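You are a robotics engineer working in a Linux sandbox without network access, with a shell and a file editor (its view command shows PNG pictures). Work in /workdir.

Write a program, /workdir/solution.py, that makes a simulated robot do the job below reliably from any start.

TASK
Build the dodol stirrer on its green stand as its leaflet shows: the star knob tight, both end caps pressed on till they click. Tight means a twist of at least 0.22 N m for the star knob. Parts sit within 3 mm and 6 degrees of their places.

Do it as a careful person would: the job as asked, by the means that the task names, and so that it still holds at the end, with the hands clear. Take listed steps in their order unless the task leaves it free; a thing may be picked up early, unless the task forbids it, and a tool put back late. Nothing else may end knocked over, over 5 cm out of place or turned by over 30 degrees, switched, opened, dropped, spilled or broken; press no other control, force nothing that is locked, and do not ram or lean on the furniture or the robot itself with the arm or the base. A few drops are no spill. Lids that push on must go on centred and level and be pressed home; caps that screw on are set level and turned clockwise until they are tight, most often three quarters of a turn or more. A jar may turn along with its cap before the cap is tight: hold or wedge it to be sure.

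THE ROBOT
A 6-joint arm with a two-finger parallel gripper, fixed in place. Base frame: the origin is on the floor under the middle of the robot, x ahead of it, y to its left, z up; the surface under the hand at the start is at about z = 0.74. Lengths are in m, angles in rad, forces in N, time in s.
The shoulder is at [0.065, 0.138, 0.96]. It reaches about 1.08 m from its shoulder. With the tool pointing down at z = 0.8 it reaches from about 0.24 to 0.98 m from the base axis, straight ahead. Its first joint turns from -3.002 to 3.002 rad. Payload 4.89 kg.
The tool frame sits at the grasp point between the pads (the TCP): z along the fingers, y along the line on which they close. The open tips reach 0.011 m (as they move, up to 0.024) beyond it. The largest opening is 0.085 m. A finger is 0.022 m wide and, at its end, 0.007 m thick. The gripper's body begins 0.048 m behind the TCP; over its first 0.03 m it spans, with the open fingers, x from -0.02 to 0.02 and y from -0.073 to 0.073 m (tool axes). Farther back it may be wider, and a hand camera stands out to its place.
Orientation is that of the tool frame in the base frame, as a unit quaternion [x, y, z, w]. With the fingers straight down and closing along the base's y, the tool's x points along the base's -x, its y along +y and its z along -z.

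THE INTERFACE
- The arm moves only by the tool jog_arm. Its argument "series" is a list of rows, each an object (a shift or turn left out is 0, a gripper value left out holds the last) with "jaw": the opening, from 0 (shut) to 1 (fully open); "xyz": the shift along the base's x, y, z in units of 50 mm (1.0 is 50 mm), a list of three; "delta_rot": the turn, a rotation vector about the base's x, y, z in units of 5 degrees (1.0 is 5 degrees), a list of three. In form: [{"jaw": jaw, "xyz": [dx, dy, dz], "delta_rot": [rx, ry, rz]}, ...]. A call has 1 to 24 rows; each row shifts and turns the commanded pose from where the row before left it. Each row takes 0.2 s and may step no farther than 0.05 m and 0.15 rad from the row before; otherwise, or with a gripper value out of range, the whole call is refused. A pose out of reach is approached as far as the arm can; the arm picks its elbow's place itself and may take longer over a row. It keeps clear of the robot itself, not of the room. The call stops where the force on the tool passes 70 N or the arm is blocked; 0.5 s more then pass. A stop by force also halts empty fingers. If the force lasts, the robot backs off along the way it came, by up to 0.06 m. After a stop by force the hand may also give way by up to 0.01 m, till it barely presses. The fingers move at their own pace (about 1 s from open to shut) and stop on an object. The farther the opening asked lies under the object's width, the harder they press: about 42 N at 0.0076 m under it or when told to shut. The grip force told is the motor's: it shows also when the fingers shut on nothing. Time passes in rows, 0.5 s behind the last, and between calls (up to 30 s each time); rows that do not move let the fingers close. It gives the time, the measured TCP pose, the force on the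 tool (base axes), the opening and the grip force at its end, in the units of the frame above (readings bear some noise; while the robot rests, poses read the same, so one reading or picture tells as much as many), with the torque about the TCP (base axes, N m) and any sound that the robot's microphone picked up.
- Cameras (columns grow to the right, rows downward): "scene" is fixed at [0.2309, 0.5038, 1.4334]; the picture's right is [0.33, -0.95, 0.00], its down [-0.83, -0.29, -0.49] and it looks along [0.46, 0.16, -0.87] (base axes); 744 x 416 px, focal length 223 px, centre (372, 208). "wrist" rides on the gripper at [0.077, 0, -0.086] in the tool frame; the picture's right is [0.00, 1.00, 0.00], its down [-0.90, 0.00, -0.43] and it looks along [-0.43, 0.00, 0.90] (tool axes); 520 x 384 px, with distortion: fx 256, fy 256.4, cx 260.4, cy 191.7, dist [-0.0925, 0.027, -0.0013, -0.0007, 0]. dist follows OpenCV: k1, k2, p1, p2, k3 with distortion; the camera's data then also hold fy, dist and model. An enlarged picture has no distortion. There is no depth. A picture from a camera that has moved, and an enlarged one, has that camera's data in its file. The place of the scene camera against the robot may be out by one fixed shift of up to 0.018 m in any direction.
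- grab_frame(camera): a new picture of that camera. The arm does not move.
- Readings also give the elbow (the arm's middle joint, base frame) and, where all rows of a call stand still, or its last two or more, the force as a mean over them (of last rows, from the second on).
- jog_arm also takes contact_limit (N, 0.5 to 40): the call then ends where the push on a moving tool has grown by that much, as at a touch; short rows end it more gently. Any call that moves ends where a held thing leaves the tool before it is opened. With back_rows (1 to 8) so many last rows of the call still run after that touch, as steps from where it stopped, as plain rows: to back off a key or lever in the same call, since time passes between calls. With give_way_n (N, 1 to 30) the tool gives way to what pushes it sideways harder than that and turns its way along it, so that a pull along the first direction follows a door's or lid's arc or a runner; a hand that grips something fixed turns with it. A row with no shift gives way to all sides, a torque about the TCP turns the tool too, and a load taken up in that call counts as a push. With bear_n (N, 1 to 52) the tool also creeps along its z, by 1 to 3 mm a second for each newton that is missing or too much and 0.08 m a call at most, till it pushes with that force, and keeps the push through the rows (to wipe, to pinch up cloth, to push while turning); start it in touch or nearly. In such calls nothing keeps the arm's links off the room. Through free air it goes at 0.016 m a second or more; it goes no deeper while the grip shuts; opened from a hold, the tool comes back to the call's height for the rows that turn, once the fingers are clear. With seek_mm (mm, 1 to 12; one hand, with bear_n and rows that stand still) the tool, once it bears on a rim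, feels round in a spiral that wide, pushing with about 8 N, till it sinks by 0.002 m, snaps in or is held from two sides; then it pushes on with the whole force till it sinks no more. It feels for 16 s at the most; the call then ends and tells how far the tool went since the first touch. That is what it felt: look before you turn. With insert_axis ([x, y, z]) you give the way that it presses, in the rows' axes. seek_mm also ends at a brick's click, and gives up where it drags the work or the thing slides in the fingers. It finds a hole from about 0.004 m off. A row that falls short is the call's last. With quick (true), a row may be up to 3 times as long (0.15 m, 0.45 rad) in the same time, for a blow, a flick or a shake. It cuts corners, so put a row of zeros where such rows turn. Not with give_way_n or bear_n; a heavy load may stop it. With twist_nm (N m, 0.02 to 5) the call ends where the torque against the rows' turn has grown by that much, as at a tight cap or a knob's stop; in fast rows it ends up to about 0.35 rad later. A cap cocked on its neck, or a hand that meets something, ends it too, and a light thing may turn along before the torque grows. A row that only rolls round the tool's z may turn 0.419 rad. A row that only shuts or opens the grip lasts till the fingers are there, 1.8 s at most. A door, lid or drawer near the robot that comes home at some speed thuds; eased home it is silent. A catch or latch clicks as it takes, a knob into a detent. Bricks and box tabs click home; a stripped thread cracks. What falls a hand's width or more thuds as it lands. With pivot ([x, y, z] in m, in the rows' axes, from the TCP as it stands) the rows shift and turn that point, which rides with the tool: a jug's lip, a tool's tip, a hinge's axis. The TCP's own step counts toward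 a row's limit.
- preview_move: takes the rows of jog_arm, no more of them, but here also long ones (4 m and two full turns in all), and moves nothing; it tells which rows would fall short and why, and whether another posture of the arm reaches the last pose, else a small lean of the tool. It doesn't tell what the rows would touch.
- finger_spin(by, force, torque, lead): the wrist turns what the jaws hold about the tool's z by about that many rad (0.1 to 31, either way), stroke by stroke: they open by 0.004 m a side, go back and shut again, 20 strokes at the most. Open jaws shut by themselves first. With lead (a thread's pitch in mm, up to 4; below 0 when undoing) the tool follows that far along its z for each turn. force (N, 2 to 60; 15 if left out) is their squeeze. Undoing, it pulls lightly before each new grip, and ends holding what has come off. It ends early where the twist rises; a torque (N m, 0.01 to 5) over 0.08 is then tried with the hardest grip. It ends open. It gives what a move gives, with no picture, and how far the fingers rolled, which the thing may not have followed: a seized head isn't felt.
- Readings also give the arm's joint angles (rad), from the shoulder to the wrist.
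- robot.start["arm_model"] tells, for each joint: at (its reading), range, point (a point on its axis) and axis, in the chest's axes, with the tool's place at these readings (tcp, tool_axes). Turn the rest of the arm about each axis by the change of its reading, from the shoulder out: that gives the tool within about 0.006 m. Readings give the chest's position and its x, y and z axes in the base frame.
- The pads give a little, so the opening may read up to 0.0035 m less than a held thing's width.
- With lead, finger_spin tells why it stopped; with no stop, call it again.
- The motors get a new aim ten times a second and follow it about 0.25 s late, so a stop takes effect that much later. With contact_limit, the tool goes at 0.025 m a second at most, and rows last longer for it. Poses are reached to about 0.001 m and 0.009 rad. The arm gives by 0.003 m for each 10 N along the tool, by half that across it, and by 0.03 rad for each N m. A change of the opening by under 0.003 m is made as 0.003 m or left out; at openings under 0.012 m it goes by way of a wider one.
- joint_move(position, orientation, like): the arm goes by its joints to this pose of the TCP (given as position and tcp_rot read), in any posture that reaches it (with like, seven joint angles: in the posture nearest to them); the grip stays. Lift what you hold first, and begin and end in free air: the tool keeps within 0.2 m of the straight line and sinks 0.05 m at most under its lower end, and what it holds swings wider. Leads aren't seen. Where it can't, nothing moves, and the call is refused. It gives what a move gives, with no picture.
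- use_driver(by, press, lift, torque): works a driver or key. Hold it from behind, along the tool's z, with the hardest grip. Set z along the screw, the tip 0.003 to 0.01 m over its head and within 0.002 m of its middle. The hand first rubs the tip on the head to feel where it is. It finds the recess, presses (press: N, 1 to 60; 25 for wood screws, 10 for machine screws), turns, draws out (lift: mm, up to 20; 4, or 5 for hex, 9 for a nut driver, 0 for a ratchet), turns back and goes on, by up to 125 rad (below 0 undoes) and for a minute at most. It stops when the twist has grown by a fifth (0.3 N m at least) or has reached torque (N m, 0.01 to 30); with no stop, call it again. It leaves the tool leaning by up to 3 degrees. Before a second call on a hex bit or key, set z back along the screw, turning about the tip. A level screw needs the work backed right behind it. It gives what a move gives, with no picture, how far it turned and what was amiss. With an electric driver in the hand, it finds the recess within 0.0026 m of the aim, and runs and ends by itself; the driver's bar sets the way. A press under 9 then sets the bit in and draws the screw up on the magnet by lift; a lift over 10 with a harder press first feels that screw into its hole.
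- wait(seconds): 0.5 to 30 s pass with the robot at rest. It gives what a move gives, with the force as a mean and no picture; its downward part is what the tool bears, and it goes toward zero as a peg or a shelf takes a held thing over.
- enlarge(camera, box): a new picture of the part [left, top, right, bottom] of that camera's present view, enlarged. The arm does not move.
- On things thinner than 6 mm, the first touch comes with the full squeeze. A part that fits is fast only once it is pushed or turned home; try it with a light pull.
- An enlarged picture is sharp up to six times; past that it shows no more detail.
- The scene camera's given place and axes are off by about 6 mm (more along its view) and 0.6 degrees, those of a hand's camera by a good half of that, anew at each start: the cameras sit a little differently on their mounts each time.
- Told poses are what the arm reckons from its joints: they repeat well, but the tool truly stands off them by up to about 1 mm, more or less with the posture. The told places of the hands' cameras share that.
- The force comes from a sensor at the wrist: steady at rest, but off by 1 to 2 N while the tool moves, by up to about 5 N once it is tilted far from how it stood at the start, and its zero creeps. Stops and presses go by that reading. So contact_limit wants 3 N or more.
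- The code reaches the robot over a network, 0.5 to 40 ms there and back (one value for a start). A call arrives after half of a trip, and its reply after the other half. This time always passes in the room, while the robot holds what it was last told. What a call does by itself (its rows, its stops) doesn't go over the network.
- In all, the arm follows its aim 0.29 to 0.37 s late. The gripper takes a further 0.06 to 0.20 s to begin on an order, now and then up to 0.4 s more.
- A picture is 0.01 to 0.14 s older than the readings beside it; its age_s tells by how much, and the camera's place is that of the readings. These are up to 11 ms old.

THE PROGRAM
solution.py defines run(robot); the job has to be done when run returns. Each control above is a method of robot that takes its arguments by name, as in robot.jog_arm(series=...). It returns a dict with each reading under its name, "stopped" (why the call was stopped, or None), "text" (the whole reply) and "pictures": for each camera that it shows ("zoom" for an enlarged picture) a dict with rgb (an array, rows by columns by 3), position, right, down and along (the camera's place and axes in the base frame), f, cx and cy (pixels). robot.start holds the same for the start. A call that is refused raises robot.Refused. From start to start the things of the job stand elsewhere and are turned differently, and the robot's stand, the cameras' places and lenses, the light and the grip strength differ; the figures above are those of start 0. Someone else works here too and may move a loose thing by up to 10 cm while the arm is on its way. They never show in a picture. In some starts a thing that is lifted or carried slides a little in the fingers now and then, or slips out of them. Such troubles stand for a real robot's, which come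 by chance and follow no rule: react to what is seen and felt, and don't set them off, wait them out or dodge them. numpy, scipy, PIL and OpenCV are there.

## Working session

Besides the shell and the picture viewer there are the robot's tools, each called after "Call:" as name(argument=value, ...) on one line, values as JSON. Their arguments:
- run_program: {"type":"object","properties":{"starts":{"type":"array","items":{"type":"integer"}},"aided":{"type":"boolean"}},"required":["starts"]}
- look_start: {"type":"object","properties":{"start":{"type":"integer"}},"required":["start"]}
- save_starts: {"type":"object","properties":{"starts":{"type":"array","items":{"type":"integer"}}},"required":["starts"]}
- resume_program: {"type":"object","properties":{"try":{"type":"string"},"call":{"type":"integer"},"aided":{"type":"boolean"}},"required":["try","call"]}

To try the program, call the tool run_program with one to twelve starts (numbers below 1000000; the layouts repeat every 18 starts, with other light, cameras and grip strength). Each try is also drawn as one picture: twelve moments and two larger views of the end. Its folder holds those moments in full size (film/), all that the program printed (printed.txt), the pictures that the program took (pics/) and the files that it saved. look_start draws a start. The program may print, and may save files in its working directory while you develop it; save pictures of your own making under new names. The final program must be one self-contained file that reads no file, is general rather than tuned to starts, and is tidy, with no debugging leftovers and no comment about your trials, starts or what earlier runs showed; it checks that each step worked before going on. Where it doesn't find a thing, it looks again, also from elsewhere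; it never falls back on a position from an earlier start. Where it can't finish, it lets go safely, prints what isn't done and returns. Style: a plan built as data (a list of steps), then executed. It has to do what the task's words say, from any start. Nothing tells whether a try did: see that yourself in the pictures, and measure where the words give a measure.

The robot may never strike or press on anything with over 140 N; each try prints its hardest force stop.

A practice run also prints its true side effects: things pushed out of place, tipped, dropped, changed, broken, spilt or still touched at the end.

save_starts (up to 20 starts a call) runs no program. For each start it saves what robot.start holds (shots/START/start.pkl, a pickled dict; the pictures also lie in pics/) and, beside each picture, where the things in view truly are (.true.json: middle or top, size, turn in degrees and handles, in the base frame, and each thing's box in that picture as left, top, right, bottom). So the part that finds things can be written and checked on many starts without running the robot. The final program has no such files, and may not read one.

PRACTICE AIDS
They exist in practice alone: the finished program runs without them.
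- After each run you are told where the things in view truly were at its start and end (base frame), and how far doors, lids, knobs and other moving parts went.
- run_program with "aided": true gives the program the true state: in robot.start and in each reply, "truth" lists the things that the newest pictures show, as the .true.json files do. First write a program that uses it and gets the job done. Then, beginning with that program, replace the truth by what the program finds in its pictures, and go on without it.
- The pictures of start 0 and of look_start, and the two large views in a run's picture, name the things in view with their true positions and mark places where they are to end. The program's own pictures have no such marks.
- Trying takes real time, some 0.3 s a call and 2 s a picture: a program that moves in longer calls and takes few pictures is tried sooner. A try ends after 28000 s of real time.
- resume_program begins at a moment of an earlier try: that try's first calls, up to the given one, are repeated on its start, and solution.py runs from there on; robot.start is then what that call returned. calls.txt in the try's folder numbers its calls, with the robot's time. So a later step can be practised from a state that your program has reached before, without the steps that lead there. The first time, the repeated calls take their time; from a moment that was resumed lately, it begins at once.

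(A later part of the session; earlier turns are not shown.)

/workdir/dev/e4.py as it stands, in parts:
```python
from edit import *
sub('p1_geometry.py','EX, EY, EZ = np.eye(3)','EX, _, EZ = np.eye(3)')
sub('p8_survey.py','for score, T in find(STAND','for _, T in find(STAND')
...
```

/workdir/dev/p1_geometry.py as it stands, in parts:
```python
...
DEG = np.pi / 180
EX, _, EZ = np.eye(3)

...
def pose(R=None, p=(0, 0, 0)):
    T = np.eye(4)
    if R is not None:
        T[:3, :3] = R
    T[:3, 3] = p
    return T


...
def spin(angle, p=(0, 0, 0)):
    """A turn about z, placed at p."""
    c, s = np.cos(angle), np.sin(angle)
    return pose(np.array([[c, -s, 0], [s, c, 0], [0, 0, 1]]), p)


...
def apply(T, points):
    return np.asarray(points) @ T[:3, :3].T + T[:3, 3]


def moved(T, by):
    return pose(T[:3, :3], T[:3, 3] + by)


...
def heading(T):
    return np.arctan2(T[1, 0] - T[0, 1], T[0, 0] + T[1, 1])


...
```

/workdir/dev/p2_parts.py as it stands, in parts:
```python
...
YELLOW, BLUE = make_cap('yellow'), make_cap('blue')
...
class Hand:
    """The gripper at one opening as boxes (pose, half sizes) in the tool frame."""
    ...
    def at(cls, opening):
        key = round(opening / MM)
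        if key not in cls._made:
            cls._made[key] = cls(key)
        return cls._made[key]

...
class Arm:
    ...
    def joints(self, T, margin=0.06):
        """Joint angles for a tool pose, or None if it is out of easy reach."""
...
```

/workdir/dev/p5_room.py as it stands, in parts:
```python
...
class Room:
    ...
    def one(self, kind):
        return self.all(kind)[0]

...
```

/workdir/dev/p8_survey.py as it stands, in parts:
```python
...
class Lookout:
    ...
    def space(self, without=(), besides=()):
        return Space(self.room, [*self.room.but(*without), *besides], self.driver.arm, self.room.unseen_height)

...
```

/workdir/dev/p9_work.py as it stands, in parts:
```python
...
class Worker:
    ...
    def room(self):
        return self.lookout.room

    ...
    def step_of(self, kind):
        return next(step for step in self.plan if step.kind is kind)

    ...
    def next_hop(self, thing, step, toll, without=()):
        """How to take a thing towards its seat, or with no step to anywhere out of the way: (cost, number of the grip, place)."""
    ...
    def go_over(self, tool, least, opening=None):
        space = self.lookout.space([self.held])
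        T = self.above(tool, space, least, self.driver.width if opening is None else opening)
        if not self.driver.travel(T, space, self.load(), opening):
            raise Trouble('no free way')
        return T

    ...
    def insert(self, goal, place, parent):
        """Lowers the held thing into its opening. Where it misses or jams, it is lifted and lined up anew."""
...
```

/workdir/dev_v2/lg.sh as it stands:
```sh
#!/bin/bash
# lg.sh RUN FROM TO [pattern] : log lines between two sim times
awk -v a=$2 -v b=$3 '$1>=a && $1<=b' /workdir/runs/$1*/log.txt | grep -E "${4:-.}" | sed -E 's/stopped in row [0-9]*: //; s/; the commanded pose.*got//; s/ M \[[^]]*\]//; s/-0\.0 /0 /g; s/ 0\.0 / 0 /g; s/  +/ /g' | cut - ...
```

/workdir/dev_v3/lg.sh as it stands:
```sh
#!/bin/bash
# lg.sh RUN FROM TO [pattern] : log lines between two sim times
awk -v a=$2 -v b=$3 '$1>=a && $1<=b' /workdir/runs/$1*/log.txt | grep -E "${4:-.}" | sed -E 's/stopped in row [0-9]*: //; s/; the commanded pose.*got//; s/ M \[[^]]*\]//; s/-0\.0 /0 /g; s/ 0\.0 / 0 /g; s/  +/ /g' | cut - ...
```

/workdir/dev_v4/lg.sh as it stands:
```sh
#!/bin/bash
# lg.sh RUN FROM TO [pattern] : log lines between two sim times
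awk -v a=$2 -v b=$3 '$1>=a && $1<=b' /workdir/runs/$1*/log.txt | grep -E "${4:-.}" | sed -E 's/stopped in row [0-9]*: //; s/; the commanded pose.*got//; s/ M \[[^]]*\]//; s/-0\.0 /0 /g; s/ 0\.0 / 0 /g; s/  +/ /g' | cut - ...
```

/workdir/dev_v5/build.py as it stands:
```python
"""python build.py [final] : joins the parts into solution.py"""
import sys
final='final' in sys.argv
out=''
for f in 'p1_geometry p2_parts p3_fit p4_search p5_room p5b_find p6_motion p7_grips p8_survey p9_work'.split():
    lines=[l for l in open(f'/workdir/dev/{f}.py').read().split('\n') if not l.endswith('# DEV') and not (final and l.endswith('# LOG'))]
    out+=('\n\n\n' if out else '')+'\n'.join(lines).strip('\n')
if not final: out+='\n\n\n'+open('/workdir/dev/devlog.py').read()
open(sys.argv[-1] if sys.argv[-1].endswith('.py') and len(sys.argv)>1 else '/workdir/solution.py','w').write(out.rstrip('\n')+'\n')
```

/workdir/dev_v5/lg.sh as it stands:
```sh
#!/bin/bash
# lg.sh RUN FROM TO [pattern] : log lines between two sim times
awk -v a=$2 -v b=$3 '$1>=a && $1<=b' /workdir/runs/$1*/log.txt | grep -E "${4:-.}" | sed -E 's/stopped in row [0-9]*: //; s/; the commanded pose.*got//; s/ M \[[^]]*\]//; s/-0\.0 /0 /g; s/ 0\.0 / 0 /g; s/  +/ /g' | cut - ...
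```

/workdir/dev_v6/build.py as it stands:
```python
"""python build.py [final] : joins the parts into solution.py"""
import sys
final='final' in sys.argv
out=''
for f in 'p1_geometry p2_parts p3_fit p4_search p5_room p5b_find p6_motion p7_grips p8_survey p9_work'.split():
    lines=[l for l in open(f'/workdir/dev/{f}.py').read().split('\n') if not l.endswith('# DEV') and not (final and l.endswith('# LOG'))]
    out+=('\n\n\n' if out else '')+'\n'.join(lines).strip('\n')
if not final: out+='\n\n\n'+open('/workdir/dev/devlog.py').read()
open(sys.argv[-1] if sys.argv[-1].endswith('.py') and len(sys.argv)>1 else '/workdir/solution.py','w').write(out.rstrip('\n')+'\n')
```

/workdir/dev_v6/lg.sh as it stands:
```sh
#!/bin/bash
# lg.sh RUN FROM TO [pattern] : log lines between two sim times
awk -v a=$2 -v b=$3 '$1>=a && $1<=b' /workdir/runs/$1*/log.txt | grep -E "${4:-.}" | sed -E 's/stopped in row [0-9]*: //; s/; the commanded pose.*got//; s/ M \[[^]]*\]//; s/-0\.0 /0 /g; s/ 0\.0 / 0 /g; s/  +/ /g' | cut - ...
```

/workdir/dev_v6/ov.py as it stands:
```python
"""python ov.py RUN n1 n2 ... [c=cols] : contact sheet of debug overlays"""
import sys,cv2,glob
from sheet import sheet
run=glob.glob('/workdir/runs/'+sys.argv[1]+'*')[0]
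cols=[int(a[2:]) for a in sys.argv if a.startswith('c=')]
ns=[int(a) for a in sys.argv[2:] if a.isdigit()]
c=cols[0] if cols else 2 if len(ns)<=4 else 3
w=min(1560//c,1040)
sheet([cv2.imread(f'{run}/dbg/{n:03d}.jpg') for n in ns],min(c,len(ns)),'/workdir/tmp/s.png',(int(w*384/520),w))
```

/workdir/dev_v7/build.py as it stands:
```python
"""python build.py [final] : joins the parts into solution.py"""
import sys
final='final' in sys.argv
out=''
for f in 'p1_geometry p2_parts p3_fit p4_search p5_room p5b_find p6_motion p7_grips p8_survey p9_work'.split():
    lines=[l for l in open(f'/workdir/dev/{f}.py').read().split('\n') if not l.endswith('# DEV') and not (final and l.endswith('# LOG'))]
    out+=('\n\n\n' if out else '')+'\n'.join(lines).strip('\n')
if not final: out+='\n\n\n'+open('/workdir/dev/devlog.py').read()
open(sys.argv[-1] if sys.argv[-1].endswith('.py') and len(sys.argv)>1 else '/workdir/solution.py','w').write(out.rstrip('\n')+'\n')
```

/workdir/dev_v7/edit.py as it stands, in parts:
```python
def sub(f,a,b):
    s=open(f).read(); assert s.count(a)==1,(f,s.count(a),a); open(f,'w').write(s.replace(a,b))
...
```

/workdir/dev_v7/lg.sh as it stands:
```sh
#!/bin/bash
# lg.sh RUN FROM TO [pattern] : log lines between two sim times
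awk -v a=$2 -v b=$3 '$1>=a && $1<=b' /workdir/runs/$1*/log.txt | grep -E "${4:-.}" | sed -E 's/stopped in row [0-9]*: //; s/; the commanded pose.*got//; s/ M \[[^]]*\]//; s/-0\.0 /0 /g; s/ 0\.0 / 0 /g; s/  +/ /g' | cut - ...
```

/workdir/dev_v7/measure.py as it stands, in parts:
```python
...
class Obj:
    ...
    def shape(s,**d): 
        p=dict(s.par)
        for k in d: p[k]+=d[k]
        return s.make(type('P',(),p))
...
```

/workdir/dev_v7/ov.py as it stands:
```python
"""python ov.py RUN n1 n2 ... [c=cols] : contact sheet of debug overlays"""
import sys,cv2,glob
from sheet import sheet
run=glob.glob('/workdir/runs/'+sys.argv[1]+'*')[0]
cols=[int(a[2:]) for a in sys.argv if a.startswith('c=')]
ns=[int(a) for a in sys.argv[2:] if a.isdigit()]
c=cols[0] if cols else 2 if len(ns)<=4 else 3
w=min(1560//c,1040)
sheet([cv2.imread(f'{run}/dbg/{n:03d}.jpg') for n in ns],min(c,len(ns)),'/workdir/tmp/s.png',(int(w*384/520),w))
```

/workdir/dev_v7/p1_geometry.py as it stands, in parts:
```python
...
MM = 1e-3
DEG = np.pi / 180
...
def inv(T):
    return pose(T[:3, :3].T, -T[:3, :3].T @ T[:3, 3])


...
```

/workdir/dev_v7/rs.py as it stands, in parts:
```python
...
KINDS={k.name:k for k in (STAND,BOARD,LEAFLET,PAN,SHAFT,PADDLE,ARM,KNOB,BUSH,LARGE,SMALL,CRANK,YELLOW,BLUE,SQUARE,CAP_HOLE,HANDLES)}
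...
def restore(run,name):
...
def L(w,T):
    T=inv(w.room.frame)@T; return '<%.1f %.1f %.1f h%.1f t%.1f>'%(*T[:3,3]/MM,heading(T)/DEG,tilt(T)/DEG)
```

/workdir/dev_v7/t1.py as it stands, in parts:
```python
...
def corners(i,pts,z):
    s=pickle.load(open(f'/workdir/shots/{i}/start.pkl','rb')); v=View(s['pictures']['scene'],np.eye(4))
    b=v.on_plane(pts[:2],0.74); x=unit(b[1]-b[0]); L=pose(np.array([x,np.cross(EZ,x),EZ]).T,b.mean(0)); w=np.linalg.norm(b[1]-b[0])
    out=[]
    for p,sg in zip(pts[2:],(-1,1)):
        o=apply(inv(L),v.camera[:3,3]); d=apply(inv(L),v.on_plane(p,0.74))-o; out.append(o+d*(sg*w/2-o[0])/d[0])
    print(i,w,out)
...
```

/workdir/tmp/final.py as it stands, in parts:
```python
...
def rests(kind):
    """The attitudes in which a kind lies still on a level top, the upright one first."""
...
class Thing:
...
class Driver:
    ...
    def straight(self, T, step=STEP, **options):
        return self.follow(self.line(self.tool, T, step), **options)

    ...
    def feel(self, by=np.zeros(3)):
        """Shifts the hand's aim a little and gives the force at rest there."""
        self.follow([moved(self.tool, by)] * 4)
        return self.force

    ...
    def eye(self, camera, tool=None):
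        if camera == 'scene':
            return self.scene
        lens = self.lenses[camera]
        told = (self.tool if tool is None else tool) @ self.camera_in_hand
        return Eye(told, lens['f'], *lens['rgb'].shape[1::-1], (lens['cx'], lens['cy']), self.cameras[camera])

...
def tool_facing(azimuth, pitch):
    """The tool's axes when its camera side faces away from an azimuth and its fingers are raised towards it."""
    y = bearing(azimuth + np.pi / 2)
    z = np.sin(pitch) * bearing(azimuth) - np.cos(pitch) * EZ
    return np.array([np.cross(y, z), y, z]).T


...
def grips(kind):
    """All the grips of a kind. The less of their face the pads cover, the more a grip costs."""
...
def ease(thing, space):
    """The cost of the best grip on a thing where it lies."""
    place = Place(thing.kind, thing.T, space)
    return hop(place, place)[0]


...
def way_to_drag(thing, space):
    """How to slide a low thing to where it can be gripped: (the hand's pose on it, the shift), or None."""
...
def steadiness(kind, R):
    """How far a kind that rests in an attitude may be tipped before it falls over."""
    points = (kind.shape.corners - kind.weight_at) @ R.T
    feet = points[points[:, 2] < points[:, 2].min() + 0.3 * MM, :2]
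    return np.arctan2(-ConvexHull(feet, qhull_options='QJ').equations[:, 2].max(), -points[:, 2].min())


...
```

```bash
cd /workdir/dev; cat p5b_find.py
```

```text
from p5_room import *  # DEV


# ---------------------------------------------------------------- finding things

def unexplained(view, room, colour):
    """Where a view shows a colour (for mirroring steel: sharp edges) that no known thing accounts for."""
    to_camera = inv(view.camera)
    if colour == 'mirror':
        steps = [cv2.Sobel(view.tone, cv2.CV_32F, *d) / 8 for d in ((1, 0), (0, 1))]
        found = np.clip(np.hypot(*(np.abs(step).max(2) for step in steps)) / 0.03 - 0.7, 0, 1)
    else:
        found = likeness(view.tone, colour, view.source.table)
    mask = view.shadow(view.hidden)
    blind = mask.copy()
    for thing in room.things:
        if thing.kind is LEAFLET or thing.kind.colour == colour or colour == 'mirror':
            shadow = view.shadow(apply(to_camera, thing.faces))
            if thing.kind is LEAFLET:
                blind |= shadow
            elif thing.kind is BOARD and colour == 'mirror':
                shadow[:] = 0
                edges = view.project(apply(thing.T, BOARD.shape.edges[:, :2]))
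                cv2.polylines(shadow, list(edges.round().astype(np.int32)), False, 1, 3)
            mask |= shadow
    grown = cv2.dilate(mask, np.ones((int(8 * MM * view.f / 0.5) | 1,) * 2, np.uint8))
    return found * (1 - grown), 1 - blind.astype(np.float32)


def likely_spots(kind, views, room, count, region):
    """The places on the table where a kind's colour shows most; `region` is a grid of points 3 mm apart."""
    paint = kind.spots.mean(0)
    size = np.linalg.norm((kind.spots - paint)[:, :2], axis=1).mean() / (3 * MM)
    points = region + min(paint[2] + 4 * MM, 0.035) * EZ
    total, seen = np.zeros((2, *region.shape[:2]), np.float32)
    for view in views:
        values, inside = view.sample(np.dstack(unexplained(view, room, kind.colour)), points)
        total += values[..., 0] * inside
        seen += values[..., 1] * inside
    share = total / (seen + 0.5)
    share = cv2.GaussianBlur(share, (0, 0), 0.7 * size) - 0.6 * cv2.GaussianBlur(share, (0, 0), 2 * size)
    spots = []
    while len(spots) < count and share.max() > 0.015:
        row, column = np.unravel_index(share.argmax(), share.shape)
        spots.append(points[row, column])
        cv2.circle(share, (int(column), int(row)), int(1.7 * size + 2), 0, -1)
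    return spots


def paint_share(kind, T, views, others=None):
    """How much of a thing's visible paint has its colour in the views."""
    shares = [[1.0]]
    for view in views if COLOURS[kind.colour] else ():
        spots = painted_spots(kind, T, view, others)
        if len(spots):
            shares.append(likeness(view.sample(view.tone, apply(T, spots)[None])[0], kind.colour, view.source.table)[0])
    return np.concatenate(shares).mean()


def credibility(kind, T, support, views, others):
    """A score for a fitted pose that is over 0.5 for a sure one."""
    sunk = TABLE_Z - apply(T, kind.shape.corners)[:, 2].min()
    shown, bare = (np.array([len(outline(kind.shape, T, view, faces, 100)[0]) for view in views]) for faces in (others, None))
    return (support - 0.3 * (1 - paint_share(kind, T, views, others)) + 0.03 * (tilt(T) < 5 * DEG) - 30 * max(sunk - 2 * MM, 0)
            - 0.4 * max(1 - shown.sum() / 40, 0) - 0.8 * max(0.65 - shown.sum() / (bare.sum() + 1), 0))


def sighting(kind, spot, views, room, which, slack=None):
    """The pose that best explains what the views show near a spot, with its score."""
    radius = kind.shape.radius
    if slack is None:
        slack = np.linalg.norm((kind.spots.mean(0) - kind.shape.middle)[:2]) + 0.45 * radius + 4 * MM
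    others = room.faces_near(spot, radius + slack)
    views = [view for view in views if view.takes_in(spot, radius)]

    def clearness(view):
        ring = apply(inv(view.camera), spot + 0.6 * radius * sphere(24)[:12])
        open_to = view.inside(view.pixels(ring)) & ~covered(ring, np.concatenate([view.hidden, apply(inv(view.camera), others)]))
        return open_to.mean() ** 2 * view.scale(spot) * unit(view.camera[:3, 3] - spot)[2]

    views = sorted(views, key=clearness, reverse=True)[:4]
    size = template_size(kind) if which != 'any' else min(template_size(kind), 24)
    starts = []
    for view in views[:2]:
        for T in match_templates(kind, view, spot, *attitudes(kind, which), slack, size, 6 if which == 'any' else 4):
            if all(apart(kind, T, other) > 0.1 * radius for other in starts):
                starts.append(T)
    doubt = UPRIGHT if which == 'upright' else FREE
    coarse = max(2.2 * radius / size / MM, 2.0)
    rough = [refine(kind, T, views[:3], [coarse, 0.6 * coarse], doubt, None, 120) for T in starts]
    best = -1, None
    for T, _ in sorted(rough, key=lambda fit: -fit[1])[:3]:
        T, support = refine(kind, T, views, [0.5 * coarse, 1.0, 0.8], doubt, others)
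        best = max(best, (credibility(kind, T, support, views, others), T), key=lambda entry: entry[0])
    return best


def find(kind, views, room, region, count=1, refuted=()):
    """Looks for things of a kind that the room doesn't hold yet; gives (score, pose) for each, the best first.

    Places where a closer look has shown no such thing are passed over.
    """
    def new(middle, poses):
        return all(np.linalg.norm(apply(T, kind.shape.middle) - middle) > 0.5 * kind.shape.radius for T in poses)

    def look(spot, which):
        score, T = sighting(kind, spot, views, room, which)
        return score if T is not None and new(apply(T, kind.shape.middle), refuted) else -1, T, spot

    first = 'upright' if kind in (STAND, BOARD, PAN) else 'resting'
    seen = [look(spot, first) for spot in likely_spots(kind, views, room, count + 4 + len(refuted), region)]
    seen.sort(key=lambda entry: -entry[0])
    for k, (score, T, spot) in enumerate(seen):
        if first == 'resting' and (k < count and (score < 0.6 or tilt(T) > 5 * DEG) or seen[:count][-1][0] < 0.45):
            seen[k] = max(seen[k], look(spot, 'any'), key=lambda entry: entry[0])
    found = []
    for score, T, _ in sorted(seen, key=lambda entry: -entry[0]):
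        if score > 0.27 and new(apply(T, kind.shape.middle), [other for _, other in found]):
            found.append((score, T))
    return found[:count]


def table_grid(frame, x_span, y_span):
    x, y = np.meshgrid(np.arange(*x_span, 3 * MM), np.arange(*y_span, 3 * MM))
    return apply(frame, np.stack([x, y, 0 * x], -1))


def table_tone(views, frame):
    """The colour that the bare table has in the views."""
    points = table_grid(frame, (-0.3, 0.45), (-0.42, -0.2))[::3, ::3]
    return np.median(np.concatenate([tone[inside] for tone, inside in (view.sample(view.tone, points) for view in views)]), axis=0)


def table_edge(views, frame, span, strip):
    """How far along a frame's x the brown table gives way to the yellow wall."""
    points = table_grid(frame, span, strip)
    total = count = 0
    for view in views:
        tone, inside = view.sample(view.tone, points)
        yellow = np.clip((tone - view.source.table) @ np.float32([-1, 2, -1]), -0.05, 0.15)
        both = inside[:, 3:] & inside[:, :-3]
        total, count = total + ((yellow[:, 3:] - yellow[:, :-3]) * both).sum(0), count + both.sum(0)
    return span[0] + 3 * MM * (1.5 + np.argmax(total / (count + 50)))


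def find_leaflet(views, frame):
    """The pose behind the stand at which the card's rim is whiter than what lies just outside it."""
    low, high = LEAFLET.shape.corners[:, 0].max(), rot([-29.5 * DEG, 0, 0]) @ EZ
    rim = lambda out: np.r_[np.linspace(-low * EX, low * EX, 16) - out * high,
                            np.concatenate([np.linspace(0.02 * high, 0.28 * high, 10) + side * (low + out) * EX for side in (-1, 1)])]
    places = table_grid(frame, (-0.25, 0.2), (0.1, 0.22)).reshape(-1, 1, 3)
    best = -np.inf, None
    for turn in heading(frame) + np.arange(-8, 9) * DEG:
        score = 0
        for view in views:
            blue = view.tone[..., 2]
            (inner, seen), (outer, too) = (view.sample(blue, places + apply(spin(turn), rim(out))) for out in (-4 * MM, 4 * MM))
            score = score + (np.clip(inner - outer, -0.3, 0.5) * seen * too).sum(1)
        best = max(best, (score.max(), spin(turn, places[score.argmax(), 0])), key=lambda entry: entry[0])
    return best[1]
```

```bash
cd /workdir/dev; python - <<'EOF'
from edit import *
sub('p1_geometry.py','EX, _, EZ = np.eye(3)','EX, EZ = np.eye(3)[[0, 2]]')
EOF
grep -n "EY" *.py | head; python build.py final /workdir/tmp/final.py; python lint.py /workdir/tmp/final.py; python build.py
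```

```text
e4.py:2:sub('p1_geometry.py','EX, EY, EZ = np.eye(3)','EX, _, EZ = np.eye(3)')
p8_survey.py:9:SURVEY = [[((0.28, -0.24), 90), ((0.3, 0.08), 90), ((-0.03, 0.02), 90), ((-0.15, -0.25), 90)],
p8_survey.py:86:        views = self.sweep_table(SURVEY[0])
p8_survey.py:130:        views = list(views) or self.sweep_table(SURVEY[0])
p8_survey.py:133:        for stops in [[], [], *SURVEY[1:], [], []]:
t49.py:6:for point,az in SURVEY[0]:
2645 lines
```

Call:
run_program(starts=[228,217,218,220,227,229])

```text
start 228: the program ran to its end; ended at 920 s after 539 calls; force stops 0; side effects: none; picture: runs/021_start228/film.png
truly, at the start (base frame, m): stirrer pan middle [0.195, 0.808, 0.776], turned 140.0 degrees; paddle shaft middle [0.821, 0.406, 0.821], turned 128.0 degrees; stirrer paddle middle [0.795, 0.505, 0.746], turned -134.0 degrees; stirrer paddle middle [0.438, 0.537, 0.756], turned 96.0 degrees; stirrer paddle middle [0.497, 0.583, 0.756], turned 107.0 degrees; gear arm middle [0.323, 0.43, 0.786], turned 131.0 degrees; brass bush middle [0.766, 0.137, 0.751], turned 139.0 degrees; large gear middle [0.531, 0.186, 0.756], turned 18.0 degrees; small gear middle [0.494, 0.043, 0.769], turned -160.0 degrees; crank middle [0.75, 0.256, 0.772], turned -165.0 degrees; star knob middle [0.425, 0.316, 0.753], turned -151.0 degrees; yellow end cap middle [0.659, 0.497, 0.749], turned 46.0 degrees; blue end cap middle [0.52, 0.48, 0.758], turned 3.0 degrees
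truly, at the end (base frame, m): stirrer pan middle [0.457, 0.576, 0.786], turned 134.0 degrees; paddle shaft middle [0.467, 0.566, 0.828], turned -45.0 degrees; stirrer paddle middle [0.411, 0.564, 0.789], turned -166.0 degrees; stirrer paddle middle [0.491, 0.542, 0.789], turned 134.0 degrees; stirrer paddle middle [0.47, 0.623, 0.789], turned -106.0 degrees; gear arm middle [0.512, 0.521, 0.891], turned -45.0 degrees; large gear middle [0.457, 0.577, 0.881], turned -45.0 degrees; small gear middle [0.499, 0.533, 0.899], turned -121.0 degrees; crank middle [0.486, 0.511, 0.938], turned -121.0 degrees; star knob middle [0.556, 0.476, 0.872], turned -136.0 degrees; yellow end cap middle [0.457, 0.577, 0.9], turned 95.0 degrees; blue end cap middle [0.499, 0.534, 0.936], turned -176.0 degrees; stirrer leaflet middle [0.611, 0.752, 0.873], turned -45.0 degrees
The stirrer is built.
sim 919 s, real 1213 s, cpu 68 s, 327 MB, troubles 0

start 217: the program ran to its end; ended at 857 s after 499 calls; force stops 0; side effects: none; picture: runs/021_start217/film.png
truly, at the start (base frame, m): stirrer pan middle [0.01, 0.856, 0.776], turned -121.0 degrees; paddle shaft middle [0.711, 0.447, 0.821], turned -137.0 degrees; stirrer paddle middle [0.573, 0.459, 0.754], turned 36.0 degrees; stirrer paddle middle [0.326, 0.538, 0.753], turned 78.0 degrees; stirrer paddle middle [0.668, 0.605, 0.752], turned 41.0 degrees; gear arm middle [0.165, 0.489, 0.786], turned 139.0 degrees; brass bush middle [0.535, 0.398, 0.759], turned 80.0 degrees; large gear middle [0.315, 0.327, 0.751], turned 64.0 degrees; small gear middle [0.456, 0.319, 0.777], turned -28.0 degrees; crank middle [0.475, 0.519, 0.764], turned -138.0 degrees; star knob middle [0.444, 0.198, 0.753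], turned -8.0 degrees; yellow end cap middle [0.567, 0.188, 0.748], turned -145.0 degrees; blue end cap middle [0.673, 0.279, 0.748], turned -9.0 degrees; stirrer parts board middle [0.58, 0.424, 0.769], turned -45.0 degrees
truly, at the end (base frame, m): stirrer pan middle [0.35, 0.682, 0.786], turned 137.0 degrees; paddle shaft middle [0.36, 0.672, 0.828], turned -45.0 degrees; stirrer paddle middle [0.362, 0.728, 0.789], turned -107.0 degrees; stirrer paddle middle [0.303, 0.67, 0.789], turned -165.0 degrees; gear arm middle [0.406, 0.626, 0.891], turned -45.0 degrees; large gear middle [0.35, 0.682, 0.881], turned 45.0 degrees; small gear middle [0.393, 0.638, 0.899], turned 60.0 degrees; crank middle [0.379, 0.616, 0.938], turned -120.0 degrees; star knob middle [0.45, 0.582, 0.872], turned 39.0 degrees; yellow end cap middle [0.35, 0.682, 0.901], turned -54.0 degrees; blue end cap middle [0.393, 0.638, 0.936], turned 91.0 degrees; stirrer leaflet middle [0.436, 0.928, 0.873], turned -46.0 degrees
The stirrer is built.
sim 856 s, real 1127 s, cpu 63 s, 304 MB, troubles 0

start 218: the program ran to its end; ended at 939 s after 571 calls; force stops 0; side effects: none; picture: runs/021_start218/film.png
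truly, at the start (base frame, m): stirrer pan middle [0.074, 0.783, 0.776], turned -173.0 degrees; paddle shaft middle [0.692, 0.309, 0.821], turned 136.0 degrees; stirrer paddle middle [0.456, 0.511, 0.756], turned -131.0 degrees; stirrer paddle middle [0.429, 0.744, 0.761], turned 177.0 degrees; stirrer paddle middle [0.349, 0.628, 0.756], turned -60.0 degrees; gear arm middle [0.222, 0.499, 0.786], turned -1.0 degrees; brass bush middle [0.371, 0.397, 0.751], turned 15.0 degrees; large gear middle [0.371, 0.117, 0.751], turned -77.0 degrees; small gear middle [0.589, 0.429, 0.777], turned -45.0 degrees; crank middle [0.537, 0.585, 0.774], turned -82.0 degrees; star knob middle [0.487, 0.655, 0.763], turned -67.0 degrees; yellow end cap middle [0.346, 0.272, 0.748], turned 123.0 degrees; blue end cap middle [0.42, 0.646, 0.758], turned -38.0 degrees
truly, at the end (base frame, m): stirrer pan middle [0.385, 0.647, 0.786], turned -45.0 degrees; paddle shaft middle [0.395, 0.637, 0.828], turned -45.0 degrees; stirrer paddle middle [0.339, 0.635, 0.789], turned -166.0 degrees; stirrer paddle middle [0.398, 0.694, 0.789], turned -105.0 degrees; stirrer paddle middle [0.418, 0.614, 0.789], turned -45.0 degrees; gear arm middle [0.441, 0.591, 0.891], turned -45.0 degrees; large gear middle [0.385, 0.647, 0.881], turned 45.0 degrees; small gear middle [0.428, 0.604, 0.899], turned -30.0 degrees; crank middle [0.415, 0.581, 0.938], turned -120.0 degrees; star knob middle [0.486, 0.547, 0.872], turned -78.0 degrees; yellow end cap middle [0.385, 0.647, 0.9], turned 135.0 degrees; blue end cap middle [0.428, 0.604, 0.936], turned -40.0 degrees; stirrer leaflet middle [0.54, 0.823, 0.873], turned -45.0 degrees
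The stirrer is built.
sim 939 s, real 1187 s, cpu 68 s, 321 MB, troubles 0

start 220: the program ran to its end; ended at 905 s after 749 calls; force stops 0; side effects: none; picture: runs/021_start220/film.png
truly, at the start (base frame, m): stirrer pan middle [0.24, 0.769, 0.776], turned -147.0 degrees; paddle shaft middle [0.859, 0.433, 0.821], turned 65.0 degrees; stirrer paddle middle [0.589, 0.637, 0.756], turned 53.0 degrees; stirrer paddle middle [0.462, 0.567, 0.765], turned -165.0 degrees; stirrer paddle middle [0.725, 0.548, 0.782], turned -45.0 degrees; gear arm middle [0.306, 0.439, 0.786], turned 143.0 degrees; brass bush middle [0.449, 0.417, 0.751], turned 163.0 degrees; large gear middle [0.41, 0.23, 0.751], turned -117.0 degrees; small gear middle [0.678, 0.308, 0.777], turned -2.0 degrees; crank middle [0.71, 0.189, 0.768], turned -78.0 degrees; star knob middle [0.615, 0.519, 0.753], turned -139.0 degrees; yellow end cap middle [0.811, 0.27, 0.748], turned -59.0 degrees; blue end cap middle [0.552, 0.359, 0.756], turned 80.0 degrees
truly, at the end (base frame, m): stirrer pan middle [0.456, 0.647, 0.786], turned 135.0 degrees; paddle shaft middle [0.466, 0.636, 0.828], turned -46.0 degrees; stirrer paddle middle [0.49, 0.612, 0.789], turned 134.0 degrees; stirrer paddle middle [0.468, 0.693, 0.789], turned -106.0 degrees; stirrer paddle middle [0.41, 0.635, 0.789], turned 14.0 degrees; gear arm middle [0.511, 0.591, 0.891], turned -45.0 degrees; large gear middle [0.456, 0.647, 0.881], turned 44.0 degrees; small gear middle [0.498, 0.604, 0.899], turned -30.0 degrees; crank middle [0.484, 0.581, 0.937], turned -120.0 degrees; star knob middle [0.556, 0.547, 0.872], turned 103.0 degrees; yellow end cap middle [0.889, 0.268, 0.749], turned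 5.0 degrees; blue end cap middle [0.551, 0.359, 0.756], turned 80.0 degrees
Stopped: no way to take the yellow end cap.
Not done: yellow end cap, blue end cap
sim 905 s, real 1173 s, cpu 75 s, 497 MB, troubles 10

start 227: the program ran to its end; ended at 929 s after 543 calls; force stops 0; side effects: none; picture: runs/021_start227/film.png
truly, at the start (base frame, m): stirrer pan middle [0.2, 0.89, 0.776], turned 128.0 degrees; paddle shaft middle [0.854, 0.466, 0.821], turned 47.0 degrees; stirrer paddle middle [0.483, 0.696, 0.756], turned 78.0 degrees; stirrer paddle middle [0.719, 0.301, 0.752], turned 109.0 degrees; stirrer paddle middle [0.829, 0.626, 0.746], turned 80.0 degrees; gear arm middle [0.334, 0.467, 0.786], turned 125.0 degrees; brass bush middle [0.675, 0.39, 0.759], turned 99.0 degrees; large gear middle [0.588, 0.5, 0.759], turned 43.0 degrees; small gear middle [0.81, 0.346, 0.769], turned -108.0 degrees; crank middle [0.689, 0.224, 0.764], turned 137.0 degrees; star knob middle [0.479, 0.316, 0.753], turned 50.0 degrees; yellow end cap middle [0.419, 0.516, 0.748], turned 122.0 degrees; blue end cap middle [0.494, 0.581, 0.758], turned 109.0 degrees; stirrer parts board middle [0.686, 0.46, 0.769], turned -45.0 degrees
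truly, at the end (base frame, m): stirrer pan middle [0.455, 0.717, 0.786], turned 135.0 degrees; paddle shaft middle [0.466, 0.707, 0.828], turned -45.0 degrees; stirrer paddle middle [0.49, 0.684, 0.789], turned -44.0 degrees; stirrer paddle middle [0.468, 0.764, 0.789], turned -104.0 degrees; stirrer paddle middle [0.41, 0.705, 0.789], turned 15.0 degrees; gear arm middle [0.512, 0.661, 0.891], turned -45.0 degrees; large gear middle [0.456, 0.718, 0.881], turned 135.0 degrees; small gear middle [0.499, 0.674, 0.899], turned -30.0 degrees; crank middle [0.485, 0.651, 0.938], turned -120.0 degrees; star knob middle [0.556, 0.617, 0.872], turned 44.0 degrees; yellow end cap middle [0.456, 0.717, 0.9], turned 140.0 degrees; blue end cap middle [0.499, 0.674, 0.936], turned 163.0 degrees; stirrer leaflet middle [0.598, 0.899, 0.873], turned -45.0 degrees
The stirrer is built.
sim 929 s, real 1200 s, cpu 87 s, 313 MB, troubles 0

start 229: the program ran to its end; ended at 888 s after 560 calls; force stops 0; side effects: none; picture: runs/021_start229/film.png
truly, at the start (base frame, m): stirrer pan middle [0.146, 0.802, 0.776], turned -59.0 degrees; paddle shaft middle [0.825, 0.442, 0.821], turned -125.0 degrees; stirrer paddle middle [0.407, 0.511, 0.746], turned -144.0 degrees; stirrer paddle middle [0.459, 0.557, 0.756], turned -33.0 degrees; stirrer paddle middle [0.444, 0.731, 0.762], turned 33.0 degrees; gear arm middle [0.323, 0.454, 0.786], turned -45.0 degrees; brass bush middle [0.712, 0.238, 0.751], turned -107.0 degrees; large gear middle [0.532, 0.422, 0.759], turned 102.0 degrees; small gear middle [0.552, 0.281, 0.777], turned -94.0 degrees; crank middle [0.688, 0.317, 0.772], turned 73.0 degrees; star knob middle [0.53, 0.643, 0.763], turned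 30.0 degrees; yellow end cap middle [0.485, 0.67, 0.758], turned 109.0 degrees; blue end cap middle [0.442, 0.245, 0.748], turned 75.0 degrees; stirrer parts board middle [0.651, 0.424, 0.769], turned -45.0 degrees
truly, at the end (base frame, m): stirrer pan middle [0.421, 0.682, 0.786], turned -46.0 degrees; paddle shaft middle [0.431, 0.672, 0.828], turned -45.0 degrees; stirrer paddle middle [0.375, 0.67, 0.789], turned -164.0 degrees; stirrer paddle middle [0.433, 0.729, 0.789], turned -105.0 degrees; gear arm middle [0.476, 0.627, 0.891], turned -45.0 degrees; large gear middle [0.42, 0.682, 0.881], turned -135.0 degrees; small gear middle [0.463, 0.64, 0.899], turned -121.0 degrees; crank middle [0.449, 0.617, 0.938], turned -121.0 degrees; star knob middle [0.521, 0.582, 0.872], turned -12.0 degrees; yellow end cap middle [0.421, 0.682, 0.9], turned 175.0 degrees; blue end cap middle [0.463, 0.64, 0.936], turned 120.0 degrees; stirrer leaflet middle [0.532, 0.873, 0.873], turned -45.0 degrees
The stirrer is built.
sim 887 s, real 1124 s, cpu 69 s, 423 MB, troubles 1
```

```bash
cd /workdir/dev; for d in /workdir/runs/021_*; do echo == $d; grep TROUBLE $d/log.txt | cut -c1-120; grep -c "leant" $d/replies.txt; done; ./lg.sh 021_start220 690 800 'yellow|TROUBLE|shut|down|stock|hole|now' | head -50
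```

```text
== /workdir/runs/021_start217
0
== /workdir/runs/021_start218
0
== /workdir/runs/021_start220
 197 TROUBLE paddle shaft Trouble('a part slipped in the fingers') 
 627 TROUBLE brass bush Trouble('the brass bush is not where it was seen') 
 779 TROUBLE yellow end cap Trouble('a part slipped in the fingers') 
 812 TROUBLE yellow end cap Trouble('no way to take the yellow end cap') 
 827 TROUBLE yellow end cap Trouble('no way to take the yellow end cap') 
 842 TROUBLE yellow end cap Trouble('no way to take the yellow end cap') 
 856 TROUBLE yellow end cap Trouble('no way to take the yellow end cap') 
 870 TROUBLE yellow end cap Trouble('no way to take the yellow end cap') 
 886 TROUBLE yellow end cap Trouble('no way to take the yellow end cap') 
 901 TROUBLE yellow end cap Trouble('no way to take the yellow end cap') 
0
== /workdir/runs/021_start227
0
== /workdir/runs/021_start228
0
== /workdir/runs/021_start229
 203 TROUBLE pan Trouble('a part slipped in the fingers') 
0
 712 now <397.5 -83.0 8.0 h133.4 t0.0> level 
 713 now <397.6 -82.8 8.0 h133.4 t0.0> level 
 717 down False [0.19 0.38 0.62]
 718 shut 24.0 44.2 F [0.1 -0.2 0.6] w 24.0
 745 now <479.3 -131.4 7.8 h-32.6 t6.1> 
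 747 now <479.3 -131.8 8.1 h-32.4 t5.9> 
 749 down False [-0.44 0.21 -0.25]
 751 shut 26.8 43.7 F [0.6 -0.1 1.2] w 26.8
 767 pick yellow end cap 2.4 w 18.0 slant 22.5 to <0.3 -1.7 152.0 h0.0 t0.0> True
 771 observe yellow end cap 0.96 0.99 0.53 #151
 771 now <518.2 -16.4 0 h42.4 t0.0> level 
 772 observe yellow end cap 0.95 0.98 1.0 #152
 772 now <518.3 -16.3 0 h43.7 t0.0> level 
 775 down False [0.089 0.04 -0.064]
 777 shut 18.0 43.3 F [0.9 0.6 1.0] w 18.0
 779 TROUBLE yellow end cap Trouble('a part slipped in the fingers') 
 799 confirm yellow end cap -0.23 0.035 #153
 799 found yellow end cap 0.73 <580.2 32.2 8.8 h41.8 t89.6> level
```

```bash
cd /workdir/dev; ./lg.sh 021_start220 798 815 | head -20; python ov.py 021_start220 154 155; cat > t52.py <<'EOF'
from rs import *
from collections import Counter
w=restore('021_start220','trouble4')
th=w.room.one(YELLOW); print(L(w,th.T),w.room.side,w.room.back, 'true', apply(inv(w.room.frame),[0.889,0.268,0.749])/MM)
print('base',apply(inv(w.room.frame),w.driver.arm.base)/MM)
for t in w.room.things: print(' ',t.kind.name,L(w,t.T)) if not t.fitted else None
EOF
python t52.py
```

```text
 799 confirm yellow end cap -0.23 0.035 #153
 799 found yellow end cap 0.73 <580.2 32.2 8.8 h41.8 t89.6> level
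 804 confirm yellow end cap 0.86 0.88 #154
 812 hole 0.71 0.55 #155
 812 now <567.5 43.1 8.9 h50.3 t89.6> level 
 812 stock 156 missing [] mount [-0.19 0.051 -0.072] [-3.9 1.7 -3.8] walls 577.5 350.5
 812 TROUBLE yellow end cap Trouble('no way to take the yellow end cap') 
<567.5 43.1 8.9 h50.3 t89.6> 0.5775 0.35050000000000003 true [574.63866164  37.83552271   9.        ]
base [ 177.67891175 -737.64869826  220.1       ]
  stand <0.0 0.0 -0.0 h0.0 t0.0>
  leaflet <-15.6 138.8 0.0 h-0.0 t0.0>
  parts board <345.0 -21.0 -0.0 h0.1 t0.0>
  blue end cap <271.1 -136.6 8.0 h42.8 t0.0>
  yellow end cap <567.5 43.1 8.9 h50.3 t89.6>
```

View /workdir/tmp/s.png

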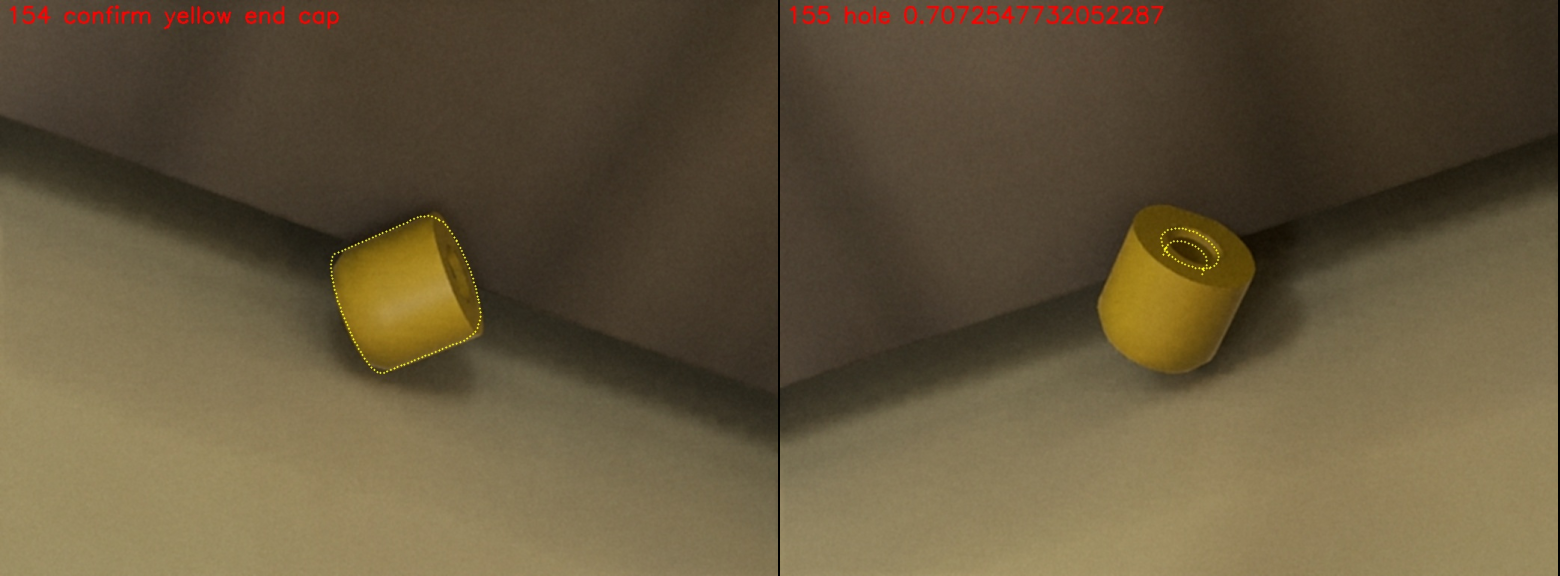

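```bash
cd /workdir/dev; awk '$2>809 && $2<830' /workdir/runs/021_start220/calls.txt | grep -v enlarge; grep -n "trouble" devlog.py | head; cat > /workdir/solution.py <<'EOF'
import sys
sys.path.insert(0, '/workdir/dev')
from rs import *


def run(robot):
    w = restore('021_start220', 'trouble4')
    d = w.driver
    d.robot, d.reply = robot, robot.start
    F = w.room.frame
    for y, z in ((-0.08, 0.03), (-0.16, 0.1)):
        R = tool_facing(heading(F), 55 * DEG) @ spin(np.pi)[:3, :3]
        T = pose(R, apply(F, (0.53, y, z)))
        print('joints', d.arm.joints(T))
        w.go_over(T, 0.06, 0.0)
        d.straight(T, 15 * MM)
        free = d.feel()
        stopped = d.straight(moved(d.tool, 0.07 * F[:3, 0]), 2 * MM, contact_limit=3)
        f = d.feel() - free
        pts = apply(inv(F) @ d.tool, Hand.at(0.0).tip_points) / MM
        back = apply(inv(F) @ d.tool, Hand.at(0.0).back_points) / MM
        print(bool(stopped), 'force', (f @ F[:3, :3]).round(1), 'tip max x', pts[pts[:, 0].argmax()].round(1), 'back', back[:, 0].max().round(1))
        d.straight(moved(d.tool, -0.04 * F[:3, 0]), 10 * MM)
EOF
```

```text
530 812.0 s jog_arm
532 813.8 s jog_arm
533 815.6 s jog_arm
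534 819.5 s jog_arm
541 821.7 s jog_arm
548 825.1 s jog_arm
555 827.5 s jog_arm
3:_S = {'n': 0, 'w': None, 't0': _time.time(), 'trouble': 0}
101:        _S['trouble'] += 1
102:        _pickle.dump(_state(), open('dbg/trouble%d.pkl' % _S['trouble'], 'wb'))
125:    print('sim %d s, real %d s, cpu %d s, %d MB, troubles %d' % (worker.driver.reply['time_s'], _time.time() - _S['t0'], _time.process_time(), resource.getrusage(0).ru_maxrss // 1024, _S['trouble']))
```

Call:
resume_program(try="021_start220", call=555)

```text
start 220: the program ran to its end; ended at 855 s after 12 calls; force stops 0; side effects: none; picture: runs/022_start220/film.png
truly, at the start (base frame, m): stirrer pan middle [0.24, 0.769, 0.776], turned -147.0 degrees; paddle shaft middle [0.859, 0.433, 0.821], turned 65.0 degrees; stirrer paddle middle [0.589, 0.637, 0.756], turned 53.0 degrees; stirrer paddle middle [0.462, 0.567, 0.765], turned -165.0 degrees; stirrer paddle middle [0.725, 0.548, 0.782], turned -45.0 degrees; gear arm middle [0.306, 0.439, 0.786], turned 143.0 degrees; brass bush middle [0.449, 0.417, 0.751], turned 163.0 degrees; large gear middle [0.41, 0.23, 0.751], turned -117.0 degrees; small gear middle [0.678, 0.308, 0.777], turned -2.0 degrees; crank middle [0.71, 0.189, 0.768], turned -78.0 degrees; star knob middle [0.615, 0.519, 0.753], turned -139.0 degrees; yellow end cap middle [0.811, 0.27, 0.748], turned -59.0 degrees; blue end cap middle [0.552, 0.359, 0.756], turned 80.0 degrees
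truly, at the end (base frame, m): stirrer pan middle [0.456, 0.647, 0.786], turned 135.0 degrees; paddle shaft middle [0.466, 0.636, 0.828], turned -46.0 degrees; stirrer paddle middle [0.468, 0.693, 0.789], turned -106.0 degrees; stirrer paddle middle [0.41, 0.635, 0.789], turned 14.0 degrees; gear arm middle [0.511, 0.591, 0.891], turned -45.0 degrees; large gear middle [0.456, 0.647, 0.881], turned 44.0 degrees; small gear middle [0.498, 0.604, 0.899], turned -30.0 degrees; crank middle [0.484, 0.581, 0.937], turned -120.0 degrees; star knob middle [0.556, 0.547, 0.872], turned 103.0 degrees; yellow end cap middle [0.889, 0.268, 0.749], turned 5.0 degrees; blue end cap middle [0.551, 0.359, 0.756], turned 80.0 degrees; stirrer parts board middle [0.686, 0.389, 0.769], turned -45.0 degrees
joints [ 0.3560499   1.01295263  1.54656202  3.09639766  2.41076364 -2.24513056]
True force [-1.2  0.6 -0.4] tip max x [586.9 -86.8  24.8] back 568.4
joints [ 0.29916619  0.78459306  1.82402945  3.19757865  2.38039108 -2.31601447]
True force [-0.7  0.  -0.6] tip max x [ 586.5 -152.7   95.1] back 568.0
```

```bash
cd /workdir/dev; python build.py
for d in /workdir/runs/0{15,16,17,18,19,20,21}_*; do n=${d##*start}; echo "$((n%18)) $(grep -m1 -o 'walls.*' $d/log.txt)"; done | sort -n | awk '{a[$1]=a[$1]" "$3} END{for(k in a) print k":"a[k]}' | sort -n | tr '\n' ';'; echo
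cat > t53.py <<'EOF'
"""things lying against the side wall: is there a way?"""
from rs import *
rng=np.random.default_rng(1)
w=restore('021_start220','trouble4'); F=w.room.frame
cap=w.room.one(YELLOW); step=w.step_of(YELLOW)
t=time.time(); c,g,pl=w.next_hop(cap,step,2); print('real case',c,g and (grips(YELLOW)[g].width,grips(YELLOW)[g].cost),pl and L(w,pl.T),round(time.time()-t,1),len(grips(YELLOW)))
w.room.things.remove(cap)
for kind in [KINDS[n] for n in sys.argv[1:]]:
    out=[]
    for k in range(12):
        Rs=rests(kind); R=spin(rng.uniform(0,6.28))[:3,:3]@(max(Rs[1:],key=lambda R:steadiness(kind,R)*(R[2,2]>-0.9)+0.01*(abs(R[2,2])<0.9)) if k<9 else Rs[0])
        pts=kind.shape.corners@R.T
        T=F@pose(R,(0.5863-pts[:,0].max(),rng.uniform(-0.25,0.1),-pts[:,2].min()))
        th=Thing(kind,T); w.room.things.append(th); sp=w.lookout.space([th])
        e=ease(th,sp)
        out.append('%.0f'%e if e<np.inf else 'drag' if way_to_drag(th,sp) else 'NO')
        w.room.things.remove(th)
    print(kind.name,out,flush=True)
EOF
timeout 280 python t53.py 'yellow end cap' 'brass bush' 'star knob' 'small gear' paddle crank
```

```text
0: 574.5 577.5 577.5;1: 574.5 577.5 577.5;2: 577.5 577.5;3: 574.5 577.5;4: 577.5 577.5;5: 574.5 577.5 577.5;6: 577.5;7: 574.5 574.5;8: 574.5 574.5;9: 577.5 577.5 577.5;10: 574.5 577.5 577.5;11: 574.5 577.5;12: 574.5 574.5;13: 577.5 577.5;14: 577.5 577.5 577.5;15: 574.5 574.5 577.5 577.5 577.5;16: 577.5;17: 577.5;
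real case inf None None 0.3 858
yellow end cap ['NO', 'NO', 'NO', 'NO', 'NO', 'NO', 'NO', 'NO', 'NO', 'NO', 'NO', 'NO']
brass bush ['NO', 'NO', '6', 'NO', 'NO', 'NO', 'NO', 'NO', 'NO', 'NO', '10', 'NO']
star knob ['NO', 'NO', 'NO', 'NO', 'NO', 'NO', 'NO', 'NO', 'NO', 'NO', '8', '4']
small gear ['NO', '4', '4', 'NO', '4', 'drag', 'NO', 'NO', 'NO', 'NO', 'NO', 'NO']
paddle ['4', '3', '7', '7', '9', '4', '4', '1', '2', 'NO', 'NO', 'NO']
crank ['6', '3', 'NO', 'drag', 'drag', 'NO', 'NO', '5', 'NO', '4', '2', 'NO']
```

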